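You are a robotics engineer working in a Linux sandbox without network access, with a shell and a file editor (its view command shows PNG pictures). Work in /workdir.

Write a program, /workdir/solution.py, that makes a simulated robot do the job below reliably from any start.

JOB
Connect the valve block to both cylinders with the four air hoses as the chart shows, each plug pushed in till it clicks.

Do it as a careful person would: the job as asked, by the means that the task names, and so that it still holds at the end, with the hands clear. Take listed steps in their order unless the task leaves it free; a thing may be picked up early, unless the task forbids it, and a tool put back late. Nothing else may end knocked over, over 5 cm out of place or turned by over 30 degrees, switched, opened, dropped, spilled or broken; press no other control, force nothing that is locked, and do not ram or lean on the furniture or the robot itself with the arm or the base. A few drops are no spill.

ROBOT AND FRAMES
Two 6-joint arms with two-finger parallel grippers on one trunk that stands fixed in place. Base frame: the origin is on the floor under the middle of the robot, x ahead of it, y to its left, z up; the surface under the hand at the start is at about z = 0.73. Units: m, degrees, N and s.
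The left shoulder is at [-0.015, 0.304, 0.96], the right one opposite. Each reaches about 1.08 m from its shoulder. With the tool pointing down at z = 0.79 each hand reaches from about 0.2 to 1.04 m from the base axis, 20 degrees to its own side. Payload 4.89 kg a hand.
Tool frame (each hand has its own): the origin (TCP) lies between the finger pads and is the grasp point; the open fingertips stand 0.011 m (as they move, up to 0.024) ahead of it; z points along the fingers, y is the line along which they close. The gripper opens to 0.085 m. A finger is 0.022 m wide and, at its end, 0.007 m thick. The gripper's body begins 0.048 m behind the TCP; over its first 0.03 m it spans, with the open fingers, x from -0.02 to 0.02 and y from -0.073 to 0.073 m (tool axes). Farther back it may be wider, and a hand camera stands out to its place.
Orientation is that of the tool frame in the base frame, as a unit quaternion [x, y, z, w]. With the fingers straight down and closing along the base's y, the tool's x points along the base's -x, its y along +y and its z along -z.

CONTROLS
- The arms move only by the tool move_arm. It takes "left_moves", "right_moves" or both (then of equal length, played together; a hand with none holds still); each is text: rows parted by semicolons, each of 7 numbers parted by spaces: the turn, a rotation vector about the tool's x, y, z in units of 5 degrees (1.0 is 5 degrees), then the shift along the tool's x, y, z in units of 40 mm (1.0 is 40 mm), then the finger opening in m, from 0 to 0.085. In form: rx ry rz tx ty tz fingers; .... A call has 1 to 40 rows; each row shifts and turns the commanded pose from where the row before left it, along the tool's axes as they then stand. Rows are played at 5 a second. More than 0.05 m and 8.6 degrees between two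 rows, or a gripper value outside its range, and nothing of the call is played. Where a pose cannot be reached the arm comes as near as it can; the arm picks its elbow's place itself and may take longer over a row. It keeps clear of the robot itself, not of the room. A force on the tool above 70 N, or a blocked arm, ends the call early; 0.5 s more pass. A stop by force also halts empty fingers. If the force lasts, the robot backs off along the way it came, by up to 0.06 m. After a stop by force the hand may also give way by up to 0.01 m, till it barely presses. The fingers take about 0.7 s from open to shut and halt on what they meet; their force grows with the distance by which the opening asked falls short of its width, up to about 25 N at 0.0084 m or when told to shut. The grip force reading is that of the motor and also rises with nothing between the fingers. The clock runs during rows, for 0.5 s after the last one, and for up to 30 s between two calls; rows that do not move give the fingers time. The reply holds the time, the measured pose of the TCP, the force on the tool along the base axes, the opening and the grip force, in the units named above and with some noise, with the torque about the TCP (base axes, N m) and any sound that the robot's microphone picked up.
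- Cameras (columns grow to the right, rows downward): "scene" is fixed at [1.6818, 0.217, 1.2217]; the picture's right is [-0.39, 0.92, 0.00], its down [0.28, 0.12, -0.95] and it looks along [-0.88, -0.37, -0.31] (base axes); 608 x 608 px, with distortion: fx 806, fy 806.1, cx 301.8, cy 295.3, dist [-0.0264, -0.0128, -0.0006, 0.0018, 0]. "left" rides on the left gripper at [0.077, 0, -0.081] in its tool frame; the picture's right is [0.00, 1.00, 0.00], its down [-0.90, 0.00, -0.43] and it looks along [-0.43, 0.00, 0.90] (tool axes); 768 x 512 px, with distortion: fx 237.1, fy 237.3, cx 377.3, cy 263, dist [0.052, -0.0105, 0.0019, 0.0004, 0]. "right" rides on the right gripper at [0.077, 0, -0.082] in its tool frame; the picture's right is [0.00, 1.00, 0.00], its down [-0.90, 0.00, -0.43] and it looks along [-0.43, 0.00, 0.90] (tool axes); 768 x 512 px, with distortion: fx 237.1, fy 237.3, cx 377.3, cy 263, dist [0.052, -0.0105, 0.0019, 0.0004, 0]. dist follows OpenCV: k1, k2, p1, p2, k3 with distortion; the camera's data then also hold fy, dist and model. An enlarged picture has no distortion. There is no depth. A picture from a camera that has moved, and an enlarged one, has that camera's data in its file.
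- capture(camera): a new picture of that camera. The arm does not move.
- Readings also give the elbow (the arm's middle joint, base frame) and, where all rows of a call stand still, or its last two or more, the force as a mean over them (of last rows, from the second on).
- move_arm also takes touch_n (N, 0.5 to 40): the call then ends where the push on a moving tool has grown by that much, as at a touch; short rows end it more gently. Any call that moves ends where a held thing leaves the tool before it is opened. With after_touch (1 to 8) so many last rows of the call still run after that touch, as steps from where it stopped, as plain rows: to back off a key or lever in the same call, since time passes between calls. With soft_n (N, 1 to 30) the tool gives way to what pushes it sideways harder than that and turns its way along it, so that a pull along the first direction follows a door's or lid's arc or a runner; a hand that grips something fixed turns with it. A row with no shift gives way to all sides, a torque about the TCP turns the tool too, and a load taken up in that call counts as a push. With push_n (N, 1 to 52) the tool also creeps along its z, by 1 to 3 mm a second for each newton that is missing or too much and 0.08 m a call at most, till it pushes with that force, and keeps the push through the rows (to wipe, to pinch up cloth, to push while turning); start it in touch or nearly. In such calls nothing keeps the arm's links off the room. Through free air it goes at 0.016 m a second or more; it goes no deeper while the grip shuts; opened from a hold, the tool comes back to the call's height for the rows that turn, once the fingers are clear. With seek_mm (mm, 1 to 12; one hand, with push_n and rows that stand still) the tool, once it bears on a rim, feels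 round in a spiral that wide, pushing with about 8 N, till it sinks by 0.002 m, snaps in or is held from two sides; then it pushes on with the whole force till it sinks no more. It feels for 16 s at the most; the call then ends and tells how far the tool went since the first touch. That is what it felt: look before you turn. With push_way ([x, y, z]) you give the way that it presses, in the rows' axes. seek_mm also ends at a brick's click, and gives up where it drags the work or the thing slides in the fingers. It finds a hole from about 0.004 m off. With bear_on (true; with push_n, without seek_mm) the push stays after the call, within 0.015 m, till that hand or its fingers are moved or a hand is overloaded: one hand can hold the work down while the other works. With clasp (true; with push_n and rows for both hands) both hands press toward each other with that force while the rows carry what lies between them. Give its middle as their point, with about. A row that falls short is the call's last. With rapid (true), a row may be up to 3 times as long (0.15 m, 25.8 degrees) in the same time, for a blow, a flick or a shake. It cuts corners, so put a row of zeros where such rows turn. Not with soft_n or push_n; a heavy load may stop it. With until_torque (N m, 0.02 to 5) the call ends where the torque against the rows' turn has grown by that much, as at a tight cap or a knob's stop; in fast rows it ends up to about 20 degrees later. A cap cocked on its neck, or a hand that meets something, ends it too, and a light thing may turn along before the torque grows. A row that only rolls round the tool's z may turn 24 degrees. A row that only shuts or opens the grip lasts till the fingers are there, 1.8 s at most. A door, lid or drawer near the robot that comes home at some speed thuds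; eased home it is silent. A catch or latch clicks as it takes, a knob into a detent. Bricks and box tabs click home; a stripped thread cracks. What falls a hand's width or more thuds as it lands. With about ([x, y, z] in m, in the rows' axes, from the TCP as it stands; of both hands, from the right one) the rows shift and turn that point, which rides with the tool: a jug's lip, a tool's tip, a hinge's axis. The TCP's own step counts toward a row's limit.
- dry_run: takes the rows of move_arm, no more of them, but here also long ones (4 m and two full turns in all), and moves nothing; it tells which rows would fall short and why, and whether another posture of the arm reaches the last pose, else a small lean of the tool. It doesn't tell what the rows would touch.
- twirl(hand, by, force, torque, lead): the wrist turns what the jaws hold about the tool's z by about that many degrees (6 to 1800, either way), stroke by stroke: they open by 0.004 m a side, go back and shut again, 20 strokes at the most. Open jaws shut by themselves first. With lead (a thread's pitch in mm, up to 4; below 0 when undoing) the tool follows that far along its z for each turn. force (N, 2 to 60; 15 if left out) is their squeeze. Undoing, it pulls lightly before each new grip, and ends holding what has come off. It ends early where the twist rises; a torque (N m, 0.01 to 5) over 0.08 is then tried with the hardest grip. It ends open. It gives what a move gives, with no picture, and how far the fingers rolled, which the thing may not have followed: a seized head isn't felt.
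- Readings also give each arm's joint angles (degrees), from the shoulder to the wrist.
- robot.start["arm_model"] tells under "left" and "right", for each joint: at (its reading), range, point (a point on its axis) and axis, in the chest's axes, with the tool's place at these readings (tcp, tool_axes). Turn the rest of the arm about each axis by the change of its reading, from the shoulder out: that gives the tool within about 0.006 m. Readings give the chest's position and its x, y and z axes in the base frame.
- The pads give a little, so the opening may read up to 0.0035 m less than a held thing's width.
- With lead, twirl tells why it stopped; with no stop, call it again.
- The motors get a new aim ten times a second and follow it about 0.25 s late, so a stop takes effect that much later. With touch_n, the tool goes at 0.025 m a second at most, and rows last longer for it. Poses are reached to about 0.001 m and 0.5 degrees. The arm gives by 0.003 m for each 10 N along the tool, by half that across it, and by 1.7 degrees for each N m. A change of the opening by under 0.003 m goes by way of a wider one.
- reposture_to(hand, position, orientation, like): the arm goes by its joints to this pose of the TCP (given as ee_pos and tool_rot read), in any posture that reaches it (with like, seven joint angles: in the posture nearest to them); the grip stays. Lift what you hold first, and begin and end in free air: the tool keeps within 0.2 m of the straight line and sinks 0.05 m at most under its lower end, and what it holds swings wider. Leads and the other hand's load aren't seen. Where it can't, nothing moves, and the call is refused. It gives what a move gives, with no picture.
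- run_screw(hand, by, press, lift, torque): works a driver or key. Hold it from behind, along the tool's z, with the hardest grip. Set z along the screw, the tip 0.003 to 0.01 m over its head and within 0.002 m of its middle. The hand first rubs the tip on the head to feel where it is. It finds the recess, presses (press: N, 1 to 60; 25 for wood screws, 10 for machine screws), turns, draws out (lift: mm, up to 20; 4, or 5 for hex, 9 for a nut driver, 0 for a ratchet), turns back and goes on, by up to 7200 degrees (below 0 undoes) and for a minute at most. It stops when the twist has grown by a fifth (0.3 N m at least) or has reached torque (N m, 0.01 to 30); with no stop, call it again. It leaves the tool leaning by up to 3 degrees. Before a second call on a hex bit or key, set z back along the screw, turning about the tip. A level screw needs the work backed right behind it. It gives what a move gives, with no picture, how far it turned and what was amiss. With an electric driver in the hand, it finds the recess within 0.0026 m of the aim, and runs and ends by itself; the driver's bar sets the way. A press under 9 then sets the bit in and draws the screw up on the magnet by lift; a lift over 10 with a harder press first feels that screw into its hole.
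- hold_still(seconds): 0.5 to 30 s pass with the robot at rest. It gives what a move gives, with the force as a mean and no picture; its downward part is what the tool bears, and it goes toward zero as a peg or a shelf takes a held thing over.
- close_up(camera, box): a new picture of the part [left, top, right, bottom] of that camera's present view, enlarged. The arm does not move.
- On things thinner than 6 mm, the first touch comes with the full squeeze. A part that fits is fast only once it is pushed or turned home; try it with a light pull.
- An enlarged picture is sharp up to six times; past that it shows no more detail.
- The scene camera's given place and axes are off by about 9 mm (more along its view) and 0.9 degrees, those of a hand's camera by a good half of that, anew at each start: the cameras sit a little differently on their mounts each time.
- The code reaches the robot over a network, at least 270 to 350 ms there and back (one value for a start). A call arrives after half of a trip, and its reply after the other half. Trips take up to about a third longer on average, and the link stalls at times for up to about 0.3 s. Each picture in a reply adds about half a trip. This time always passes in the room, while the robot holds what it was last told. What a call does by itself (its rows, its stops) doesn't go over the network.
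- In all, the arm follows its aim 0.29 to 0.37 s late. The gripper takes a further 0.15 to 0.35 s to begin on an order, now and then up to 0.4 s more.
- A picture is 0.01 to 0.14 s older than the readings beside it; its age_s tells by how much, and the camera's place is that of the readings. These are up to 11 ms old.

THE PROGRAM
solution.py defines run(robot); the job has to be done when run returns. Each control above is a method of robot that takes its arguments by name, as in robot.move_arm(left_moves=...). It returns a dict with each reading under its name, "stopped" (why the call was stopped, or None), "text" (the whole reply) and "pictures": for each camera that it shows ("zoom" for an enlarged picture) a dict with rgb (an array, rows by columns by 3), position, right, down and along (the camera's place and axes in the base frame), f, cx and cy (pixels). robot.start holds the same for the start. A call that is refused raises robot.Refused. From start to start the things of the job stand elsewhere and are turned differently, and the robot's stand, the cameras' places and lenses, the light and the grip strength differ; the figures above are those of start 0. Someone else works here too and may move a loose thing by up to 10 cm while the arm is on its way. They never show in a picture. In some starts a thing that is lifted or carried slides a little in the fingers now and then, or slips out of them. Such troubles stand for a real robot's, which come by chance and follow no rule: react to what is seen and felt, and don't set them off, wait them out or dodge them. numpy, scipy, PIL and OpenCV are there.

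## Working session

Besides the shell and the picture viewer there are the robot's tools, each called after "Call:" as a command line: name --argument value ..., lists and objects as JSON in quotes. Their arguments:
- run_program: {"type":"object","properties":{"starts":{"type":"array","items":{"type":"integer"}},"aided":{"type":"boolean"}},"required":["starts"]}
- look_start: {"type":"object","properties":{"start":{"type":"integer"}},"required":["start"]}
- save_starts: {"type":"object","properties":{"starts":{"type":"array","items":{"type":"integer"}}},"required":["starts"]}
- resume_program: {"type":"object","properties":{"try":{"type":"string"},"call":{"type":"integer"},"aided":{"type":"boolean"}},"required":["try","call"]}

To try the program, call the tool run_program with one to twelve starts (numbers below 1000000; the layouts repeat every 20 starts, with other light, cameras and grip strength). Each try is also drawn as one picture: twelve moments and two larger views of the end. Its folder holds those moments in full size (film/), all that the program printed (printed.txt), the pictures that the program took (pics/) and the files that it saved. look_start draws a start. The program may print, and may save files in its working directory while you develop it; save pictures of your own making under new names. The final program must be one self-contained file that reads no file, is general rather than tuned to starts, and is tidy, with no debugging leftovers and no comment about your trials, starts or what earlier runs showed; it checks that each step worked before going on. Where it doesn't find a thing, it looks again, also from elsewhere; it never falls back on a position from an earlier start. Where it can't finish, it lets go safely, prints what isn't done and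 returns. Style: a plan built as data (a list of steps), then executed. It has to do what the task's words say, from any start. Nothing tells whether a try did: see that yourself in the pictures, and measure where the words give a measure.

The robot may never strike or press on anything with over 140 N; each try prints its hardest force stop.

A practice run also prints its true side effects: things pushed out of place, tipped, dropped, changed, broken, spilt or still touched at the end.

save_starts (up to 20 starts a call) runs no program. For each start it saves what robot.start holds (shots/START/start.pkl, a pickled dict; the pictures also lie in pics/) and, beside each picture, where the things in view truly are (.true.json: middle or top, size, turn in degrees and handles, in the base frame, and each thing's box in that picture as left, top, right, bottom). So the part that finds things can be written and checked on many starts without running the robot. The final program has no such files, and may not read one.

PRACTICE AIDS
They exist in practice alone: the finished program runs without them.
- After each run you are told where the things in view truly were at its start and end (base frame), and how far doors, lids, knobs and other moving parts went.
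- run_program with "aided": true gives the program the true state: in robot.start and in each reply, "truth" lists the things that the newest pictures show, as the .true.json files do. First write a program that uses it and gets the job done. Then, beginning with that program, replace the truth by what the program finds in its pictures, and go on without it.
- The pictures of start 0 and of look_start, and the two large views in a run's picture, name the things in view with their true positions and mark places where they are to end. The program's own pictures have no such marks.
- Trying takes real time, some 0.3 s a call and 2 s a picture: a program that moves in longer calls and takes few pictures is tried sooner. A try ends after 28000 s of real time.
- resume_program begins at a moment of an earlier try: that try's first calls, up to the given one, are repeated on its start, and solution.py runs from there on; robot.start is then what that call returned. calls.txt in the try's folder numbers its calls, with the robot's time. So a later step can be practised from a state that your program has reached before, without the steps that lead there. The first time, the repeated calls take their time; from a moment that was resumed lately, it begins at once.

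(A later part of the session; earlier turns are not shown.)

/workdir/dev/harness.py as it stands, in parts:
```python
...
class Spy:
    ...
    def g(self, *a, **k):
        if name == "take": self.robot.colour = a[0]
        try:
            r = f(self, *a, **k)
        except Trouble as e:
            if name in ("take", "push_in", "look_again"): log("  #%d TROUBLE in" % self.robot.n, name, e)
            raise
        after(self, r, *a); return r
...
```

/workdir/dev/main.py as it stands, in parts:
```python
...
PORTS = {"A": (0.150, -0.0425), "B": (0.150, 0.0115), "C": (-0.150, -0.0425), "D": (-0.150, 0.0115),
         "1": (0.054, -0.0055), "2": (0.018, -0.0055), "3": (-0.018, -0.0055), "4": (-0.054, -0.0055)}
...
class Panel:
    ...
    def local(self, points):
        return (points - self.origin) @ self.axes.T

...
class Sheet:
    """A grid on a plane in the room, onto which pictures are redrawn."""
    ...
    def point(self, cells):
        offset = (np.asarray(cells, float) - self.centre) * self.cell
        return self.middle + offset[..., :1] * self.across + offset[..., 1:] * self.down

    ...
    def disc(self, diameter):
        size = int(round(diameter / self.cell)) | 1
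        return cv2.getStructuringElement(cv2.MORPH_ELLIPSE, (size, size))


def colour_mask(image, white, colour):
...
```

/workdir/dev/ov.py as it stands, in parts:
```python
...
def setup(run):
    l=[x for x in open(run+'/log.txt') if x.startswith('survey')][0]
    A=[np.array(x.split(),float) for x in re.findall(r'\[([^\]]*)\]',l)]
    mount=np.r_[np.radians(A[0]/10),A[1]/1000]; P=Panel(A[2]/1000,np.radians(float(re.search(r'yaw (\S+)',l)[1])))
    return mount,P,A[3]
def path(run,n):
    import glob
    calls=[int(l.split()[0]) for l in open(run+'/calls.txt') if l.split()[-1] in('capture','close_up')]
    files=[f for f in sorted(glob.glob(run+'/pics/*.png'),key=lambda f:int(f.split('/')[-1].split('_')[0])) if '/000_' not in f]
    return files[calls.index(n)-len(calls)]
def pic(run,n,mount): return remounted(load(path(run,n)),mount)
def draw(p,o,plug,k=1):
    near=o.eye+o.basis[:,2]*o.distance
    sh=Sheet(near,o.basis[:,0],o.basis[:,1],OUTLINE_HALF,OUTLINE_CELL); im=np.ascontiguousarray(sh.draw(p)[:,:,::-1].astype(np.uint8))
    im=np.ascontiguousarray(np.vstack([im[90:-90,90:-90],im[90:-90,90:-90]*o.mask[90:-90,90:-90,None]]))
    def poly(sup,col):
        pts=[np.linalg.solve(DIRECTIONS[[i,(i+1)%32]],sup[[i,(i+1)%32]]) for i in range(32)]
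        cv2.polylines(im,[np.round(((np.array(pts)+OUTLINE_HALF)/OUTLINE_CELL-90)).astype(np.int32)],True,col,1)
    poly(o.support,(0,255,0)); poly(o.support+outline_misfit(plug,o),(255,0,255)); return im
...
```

```bash
cd /workdir; grep -h "move_arm\|latched\|DONE\|TROUBLE" runs/014_start8/log.txt | cut -c1-230 | head -60; echo; grep -h "move_arm\|latched\|DONE\|TROUBLE" runs/014_start12/log.txt | cut -c1-230 | head -30; cat runs/014_start12/printed.txt | head -40
```

```text
   #31 move_arm {'push_n': 24, 'seek_mm': 7} it sank and bears again, or is held from two side heard: snap [[-0.0008, 0.0011, -0.0138]] F [-0.8, 0.2, 3.9]
  #32 latched True [-1.   2.2 -6.7]
#34 t=70 DONE red A
   #50 move_arm {'push_n': 24, 'seek_mm': 7} it sank and bears again, or is held from two side heard: snap [[-0.0005, 0.0002, -0.0103]] F [0.7, -0.4, -0.3]
  #51 latched True [-0.   0.6 -8. ]
#53 t=108 DONE red 1
   #69 move_arm {'push_n': 24, 'seek_mm': 7} it sank and bears again, or is held from two side heard: snap [[-0.0021, 0.0009, -0.0185]] F [0.2, 0.9, 0.8]
  #70 latched True [-0.5  0.4 -8.7]
#72 t=151 DONE white C
   #88 move_arm {'push_n': 24, 'seek_mm': 7} it sank and bears again, or is held from two side heard: snap [[-0.0008, 0.0011, -0.0106]] F [0.0, 0.4, 0.7]
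  #89 latched True [-0.3  0.5 -8.7]
#91 t=191 DONE white 4
   #107 move_arm {'push_n': 24, 'seek_mm': 7} it sank and bears again, or is held from two side heard: snap [[-0.0006, 0.001, -0.011]] F [-0.3, -0.2, 1.4]
  #108 latched True [-2.5 -0.7 -7.4]
#110 t=236 DONE blue B
   #126 move_arm {'push_n': 24, 'seek_mm': 7} it sank and bears again, or is held from two side heard: snap [[-0.0006, 0.0004, -0.0079]] F [-0.6, 0.7, 1.6]
  #127 latched True [-0.5  0.6 -8.4]
#129 t=275 DONE blue 2
   #145 move_arm {'push_n': 24, 'seek_mm': 7} it sank and bears again, or is held from two side heard: snap [[-0.0005, 0.0002, -0.014]] F [-0.1, -0.7, 1.7]
  #146 latched True [-0.4  0.6 -8.8]
#148 t=317 DONE yellow D
   #164 move_arm {'push_n': 24, 'seek_mm': 7}  heard: None [[0.0027, 0.0014, -0.0059]] F [0.8, 0.0, 7.2]
  #165 latched False [ 3.8  1.  -0.1]
  #165 TROUBLE in push_in the plug did not click
  #176 TROUBLE in look_again the plug is no longer where it was
  #176 TROUBLE in take the plug is no longer where it was
  #185 TROUBLE in look_again the plug is no longer where it was
  #185 TROUBLE in take the plug is no longer where it was
  #194 TROUBLE in look_again the plug is no longer where it was
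  #194 TROUBLE in take the plug is no longer where it was
  #203 TROUBLE in look_again the plug is no longer where it was
  #203 TROUBLE in take the plug is no longer where it was
  #212 TROUBLE in look_again the plug is no longer where it was
  #212 TROUBLE in take the plug is no longer where it was

  #16 TROUBLE in look_again the plug has moved
   #28 move_arm {'push_n': 24, 'seek_mm': 7} it sank and bears again, or is held from two side heard: snap [[-0.0004, 0.0011, -0.0096]] F [-0.2, -1.6, 2.0]
  #29 latched False [-2.3 -1.5 -2.9]
  #29 TROUBLE in push_in the plug did not click
   #47 move_arm {'push_n': 24, 'seek_mm': 7} it sank and bears again, or is held from two side heard: None [[-0.0054, 0.0041, -0.0059]] F [-1.8, -1.2, 3.4]
  #48 latched False [0.2 0.2 0. ]
  #48 TROUBLE in push_in the plug did not click
  #59 TROUBLE in look_again the plug has moved
   #70 move_arm {}  heard: pop [] F [-0.5, 0.3, 1.4]
   #73 move_arm {'push_n': 24, 'seek_mm': 7} it sank and bears again, or is held from two side heard: None [[0.0021, -0.0002, -0.0148]] F [0.1, -1.1, 3.6]
  #74 latched False [ 0.2 -0.   0.1]
  #74 TROUBLE in push_in the plug did not click
  #85 TROUBLE in look_again the plug is no longer where it was
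  #95 TROUBLE in look_again the plug is no longer where it was
  #100 TROUBLE in look_again the plug is no longer where it was
  #101 TROUBLE in look_again the plug is no longer where it was
  #102 TROUBLE in look_again the plug is no longer where it was
  #102 TROUBLE in take no red plug can be seen and reached
  #109 TROUBLE in look_again the plug has moved
  #112 TROUBLE in look_again the plug is no longer where it was
  #122 TROUBLE in look_again the plug is no longer where it was
  #127 TROUBLE in look_again the plug is no longer where it was
  #128 TROUBLE in look_again the plug is no longer where it was
  #129 TROUBLE in look_again the plug is no longer where it was
  #129 TROUBLE in take no red plug can be seen and reached
  #134 TROUBLE in look_again the plug has moved
  #139 TROUBLE in look_again the plug is no longer where it was
  #142 TROUBLE in look_again the plug has moved
  #148 TROUBLE in look_again the plug has moved
  #151 TROUBLE in look_again the plug is no longer where it was
red plug for port A: the plug did not click
red plug for port A: the plug did not click
red plug for port A: the plug did not click
red plug for port A: no red plug can be seen and reached
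red plug for port A: no red plug can be seen and reached
red plug for port A: no red plug can be seen and reached
Not done: the red hose could not be plugged into port A
calls 158 sim 371 s real 654 s
```

View /workdir/runs/014_start9/film.png

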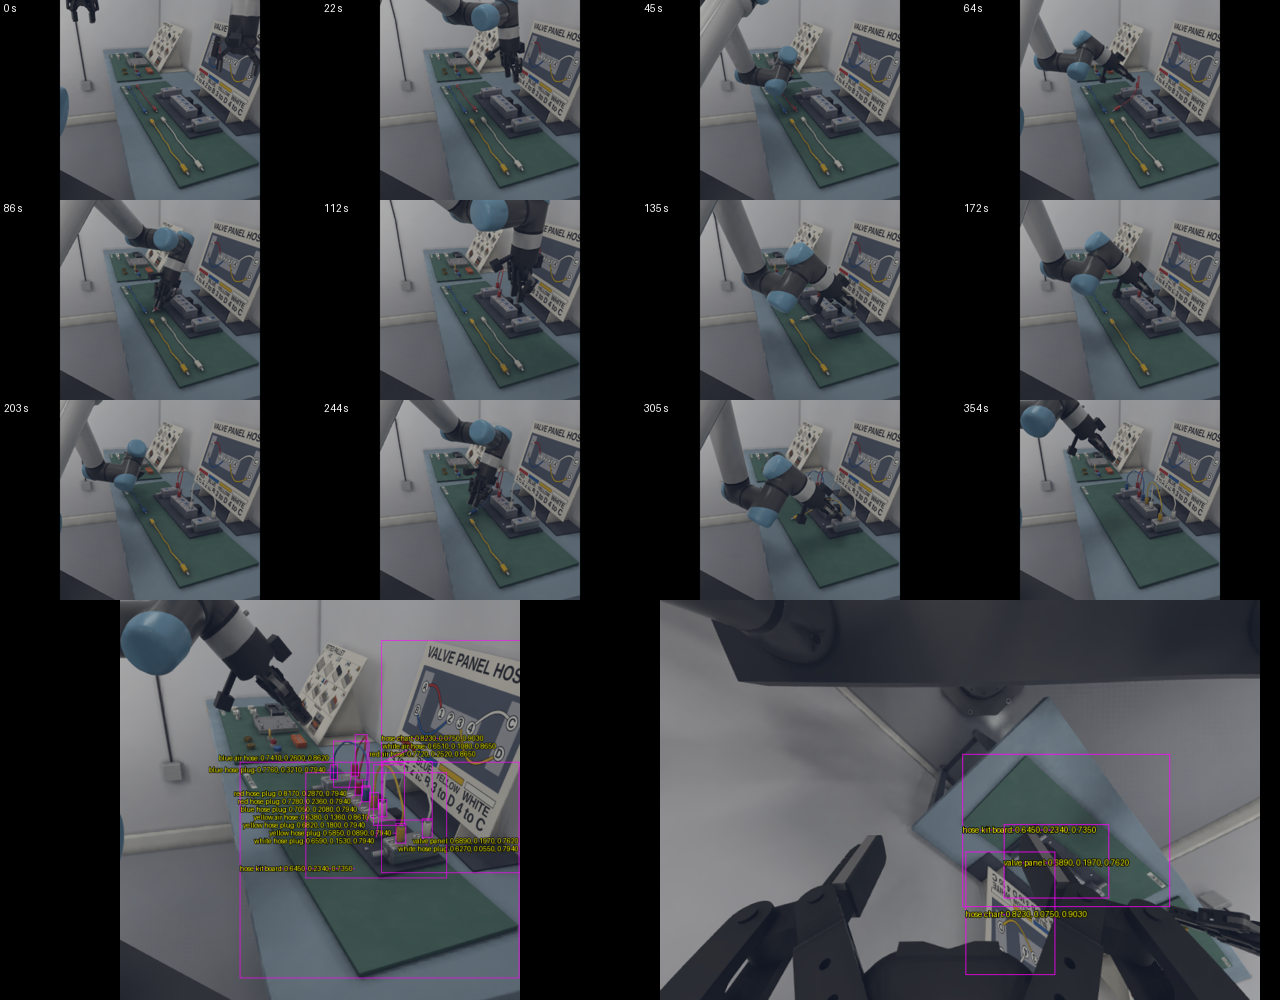

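```bash
cd /workdir; sed -n '/#48 TROUBLE/,/#74 TROUBLE/p' runs/014_start12/log.txt | cut -c1-200; echo; sed -n '/#165 TROUBLE/,/#185 TROUBLE/p' runs/014_start8/log.txt | cut -c1-200; sed -n '66,74p' runs/014_start12/calls.txt | cut -c1-200; cat dev/util.py; cat dev/m.py; ls runs/014_start8/pics | head -5; cat runs/014_start8/pics/$(ls runs/014_start8/pics | grep json | tail -1) | head -c 600
```

```text
  #48 TROUBLE in push_in the plug did not click
  #54 loose red []
  #56 loose red ['[129.   6.  21.]']
  #57 look [128.8   5.9  20.8] ax[15 68 72] err[-2.7  2.5  9.1] ang 95 tilt 44/57 misfit 1.1 hose 0.46
  #59 TROUBLE in look_again the plug has moved
  #59 loose red ['[151. -44.  14.]', '[133.   4.  13.]']
  #60 look [150.7 -44.3  13.5] ax[  -3   -2 -100] err[ 0.6 -0.4  1.2] ang 3 tilt 2/1 misfit 1.1 hose 0.46
  #62 look [150.5 -44.5  12.4] ax[  -3   -3 -100] err[ 0.4 -0.5  0. ] ang 4 tilt 3/1 misfit 1.1 hose 0.48
  #64 look [150.9 -44.2  13.4] ax[   0    0 -100] err[1.6 0.3 1.1] ang 0 tilt 0/2 misfit 1.0 hose 0.46
  #66 look [150.5 -44.4  13.2] ax[   1    0 -100] err[1.2 0.2 0.8] ang 1 tilt 1/1 misfit 1.1 hose 0.41
   #69 MOVED valve panel [-10.  15.   0.]
  #69 took [-0.2  0.  21.9] lean 44.8 w 0.0139
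   #70 move_arm {}  heard: pop [] F [-0.5, 0.3, 1.4]
  #71 held [151.2 -41.8  50.6] ax[   0    0 -100] err[-0.   0.5  1.3] ang 3 tilt 0/2 w 0.0139
   #73 move_arm {'push_n': 24, 'seek_mm': 7} it sank and bears again, or is held from two side heard: None [[0.0021, -0.0002, -0.0148]] F [0.1, -1.1, 3.6]
  #74 latched False [ 0.2 -0.   0.1]
  #74 TROUBLE in push_in the plug did not click

  #165 TROUBLE in push_in the plug did not click
  #171 loose yellow ['[-14.  -9.  13.]']
  #172 look [-14.   -8.   14.3] ax[ 13  -6 -99] err[ 1.5 -1.3 -0.1] ang 8 tilt 8/2 misfit 1.0 hose 0.54
  #174 look [-15.4  -7.1  15.1] ax[   2    3 -100] err[ 0.1 -0.4  0.7] ang 1 tilt 2/2 misfit 1.6 hose 0.57
   #175 MOVED red air hose [ 22. -11. -15.]
   #175 MOVED blue air hose [ 32.  -9. -24.]
  #176 TROUBLE in look_again the plug is no longer where it was
  #176 TROUBLE in take the plug is no longer where it was
   #177 MOVED red air hose [-12.   3.  10.]
   #177 MOVED blue air hose [-13.   5.  17.]
  #180 loose yellow ['[-15.  -7.  14.]']
  #181 look [-14.9  -6.6  14.8] ax[ 13  -6 -99] err[ 1.2 -0.7  0.3] ang 8 tilt 8/1 misfit 0.9 hose 0.53
  #183 look [-15.9  -6.1  15.2] ax[   0    4 -100] err[ 0.2 -0.2  0.8] ang 2 tilt 2/1 misfit 1.5 hose 0.56
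   #184 MOVED white air hose [ 21.  -7. -49.]
  #185 TROUBLE in look_again the plug is no longer where it was
66 144.9 s close_up
67 150.6 s move_arm
68 152.4 s move_arm
69 154.0 s move_arm
70 155.4 s move_arm
71 155.8 s close_up
72 157.5 s move_arm
73 163.8 s move_arm
74 165.6 s move_arm
import json, cv2, numpy as np, pickle
def load(path):
    j=json.load(open(path.replace('.png','.json')))
    for k in ('position','right','down','along','dist'):
        if k in j: j[k]=np.array(j[k],float)
    j['rgb']=cv2.imread(path)[:,:,::-1].copy(); return j
def ray(pic,uv):
    uv=np.atleast_2d(np.asarray(uv,float))
    K=np.array([[pic['f'],0,pic['cx']],[0,pic.get('fy',pic['f']),pic['cy']],[0,0,1]])
    n=cv2.undistortPointsIter(uv.reshape(-1,1,2),K,np.asarray(pic.get('dist',np.zeros(5)),float),None,None,(3,50,1e-9)).reshape(-1,2)
    return n[:,:1]*pic['right']+n[:,1:]*pic['down']+pic['along']
def onz(pic,uv,z):
    d=ray(pic,uv); return pic['position']+d*((z-pic['position'][2])/d[:,2])[:,None]
import sys, cv2, numpy as np, glob, os
# usage: m.py out ncols scale files...
out,n,k=sys.argv[1],int(sys.argv[2]),float(sys.argv[3])
ims=[]
for f in sys.argv[4:]:
    im=cv2.imread(f); im=cv2.resize(im,None,fx=k,fy=k,interpolation=cv2.INTER_AREA if k<1 else cv2.INTER_CUBIC)
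    cv2.putText(im,os.path.basename(f)[:-4],(4,14),0,0.45,(0,255,255),1); ims.append(im)
H=max(i.shape[0] for i in ims); W=max(i.shape[1] for i in ims)
ims=[cv2.copyMakeBorder(i,0,H-i.shape[0],0,W-i.shape[1],0) for i in ims]
while len(ims)%n: ims.append(np.zeros_like(ims[0]))
cv2.imwrite(out,np.vstack([np.hstack(ims[i:i+n]) for i in range(0,len(ims),n)]))
000_left.json
000_left.png
000_right.json
000_right.png
000_scene.json
{"position": [0.6014, 0.068, 0.828], "right": [-0.7436, 0.6679, 0.0306], "down": [0.2499, 0.2351, 0.9393], "along": [0.6202, 0.7061, -0.3417], "f": 982.3, "cx": 377.2, "cy": 66.3, "age_s": 0.038}
```

```bash
cd /workdir; cat > dev/t_lab.py <<'E'
import sys,glob; sys.path.insert(0,'dev')
from ov import *
def label_centres(picture, sheet, white):
    mask = cv2.morphologyEx(colour_mask(sheet.draw(picture), white, "white"), cv2.MORPH_CLOSE, sheet.disc(0.0035))
    out=[]
    for contour in cv2.findContours(mask, cv2.RETR_EXTERNAL, cv2.CHAIN_APPROX_NONE)[0]:
        centre, size, _ = cv2.minAreaRect(contour)
        size=np.sort(size)*sheet.cell
        if size[0]>0.008 and size[1]<0.024: out.append((sheet.point(centre),size,cv2.contourArea(cv2.convexHull(contour))*sheet.cell**2/np.prod(size)))
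    return out
D={n:[] for n in PORTS}; other=[]
for run in sorted(glob.glob('runs/014_start*'))[:8]:
    mount,P,white=setup(run)
    calls=[int(l.split()[0]) for l in open(run+'/calls.txt') if l.split()[-1]=='capture'][:7]
    for n in calls:
        p=pic(run,n,mount); sh=Sheet(P.origin,P.u,P.v,(0.27,0.16),0.0004)
        for c,size,fill in label_centres(p,sh,white):
            l=P.local(c); name=min(PORTS,key=lambda k:np.hypot(*(l[:2]-PORTS[k]-[0,.018])))
            d=l[:2]-PORTS[name]
            if np.hypot(*(d-[0,.018]))<0.005:
                r=P.axes@(c-p['position']); D[name].append([*d*1000,*(r[:2]/-r[2]),*size*1000,fill])
            else: other.append([*l[:2]*1000,*size*1000,fill])
for n,a in D.items():
    a=np.array(a); g=(a[:,4]>11)&(a[:,6]>.85)
    b=a[g]; A=np.zeros((2*len(b),3)); A[0::2,0]=1; A[1::2,1]=1; A[:,2]=b[:,2:4].ravel()
    x=np.linalg.lstsq(A,b[:,:2].ravel(),rcond=None)[0]; res=b[:,:2].ravel()-A@x
    print(n,len(a),g.sum(),'du dv dz',x,'res',res.std(),abs(res).max(),'size',np.percentile(a[:,4],[5,50,95]),np.percentile(a[:,5],[5,50,95]),'fill',np.percentile(a[:,6],[5,50]))
o=np.array(other); print(len(o)); print(o[(o[:,2]>11)&(o[:,3]<19)&(o[:,4]>.85)][:30])
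E
python3 dev/t_lab.py
```

```text
A 49 41 du dv dz [ 0.31 15.84 -0.05] res 0.5236549944358437 2.4059625719653868 size [12.57 13.32 14.55] [14.14 17.33 19.66] fill [0.78 0.92]
B 39 38 du dv dz [-0.32 16.44  0.52] res 0.47039531362981835 1.753906181439941 size [13.2  13.95 16.51] [16.4  17.2  19.47] fill [0.89 0.94]
C 47 45 du dv dz [-0.01 15.87  0.22] res 0.38730351314016276 1.1514491857289837 size [12.46 13.23 14.77] [16.4  17.6  19.37] fill [0.86 0.92]
D 41 38 du dv dz [ 0.13 16.01  0.33] res 0.4185622357184288 1.3244168148944522 size [12.8  13.72 16.4 ] [16.   16.8  18.65] fill [0.85 0.94]
1 56 56 du dv dz [-0.04 19.17  0.35] res 0.3144204123847466 1.8256912308891735 size [13.6 14.  15.2] [16.   16.95 18.34] fill [0.9  0.95]
2 56 56 du dv dz [-0.02 19.07  0.25] res 0.2434886908079412 0.7262977793098386 size [13.2 14.  15.2] [16.  16.8 17.9] fill [0.92 0.96]
3 55 54 du dv dz [-0.11 19.03  0.19] res 0.38164643979020657 2.833709129757574 size [12.8  13.6  15.92] [15.88 16.8  19.08] fill [0.9  0.96]
4 54 54 du dv dz [ 0.04 19.04  0.26] res 0.32972321700287227 1.528357082095463 size [12.8  13.6  15.73] [15.6  16.8  18.69] fill [0.9  0.96]
24
[[ -37.6  -153.2    12.8    13.6     0.86]
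 [ -93.2  -150.8    12.8    18.4     0.88]]
```

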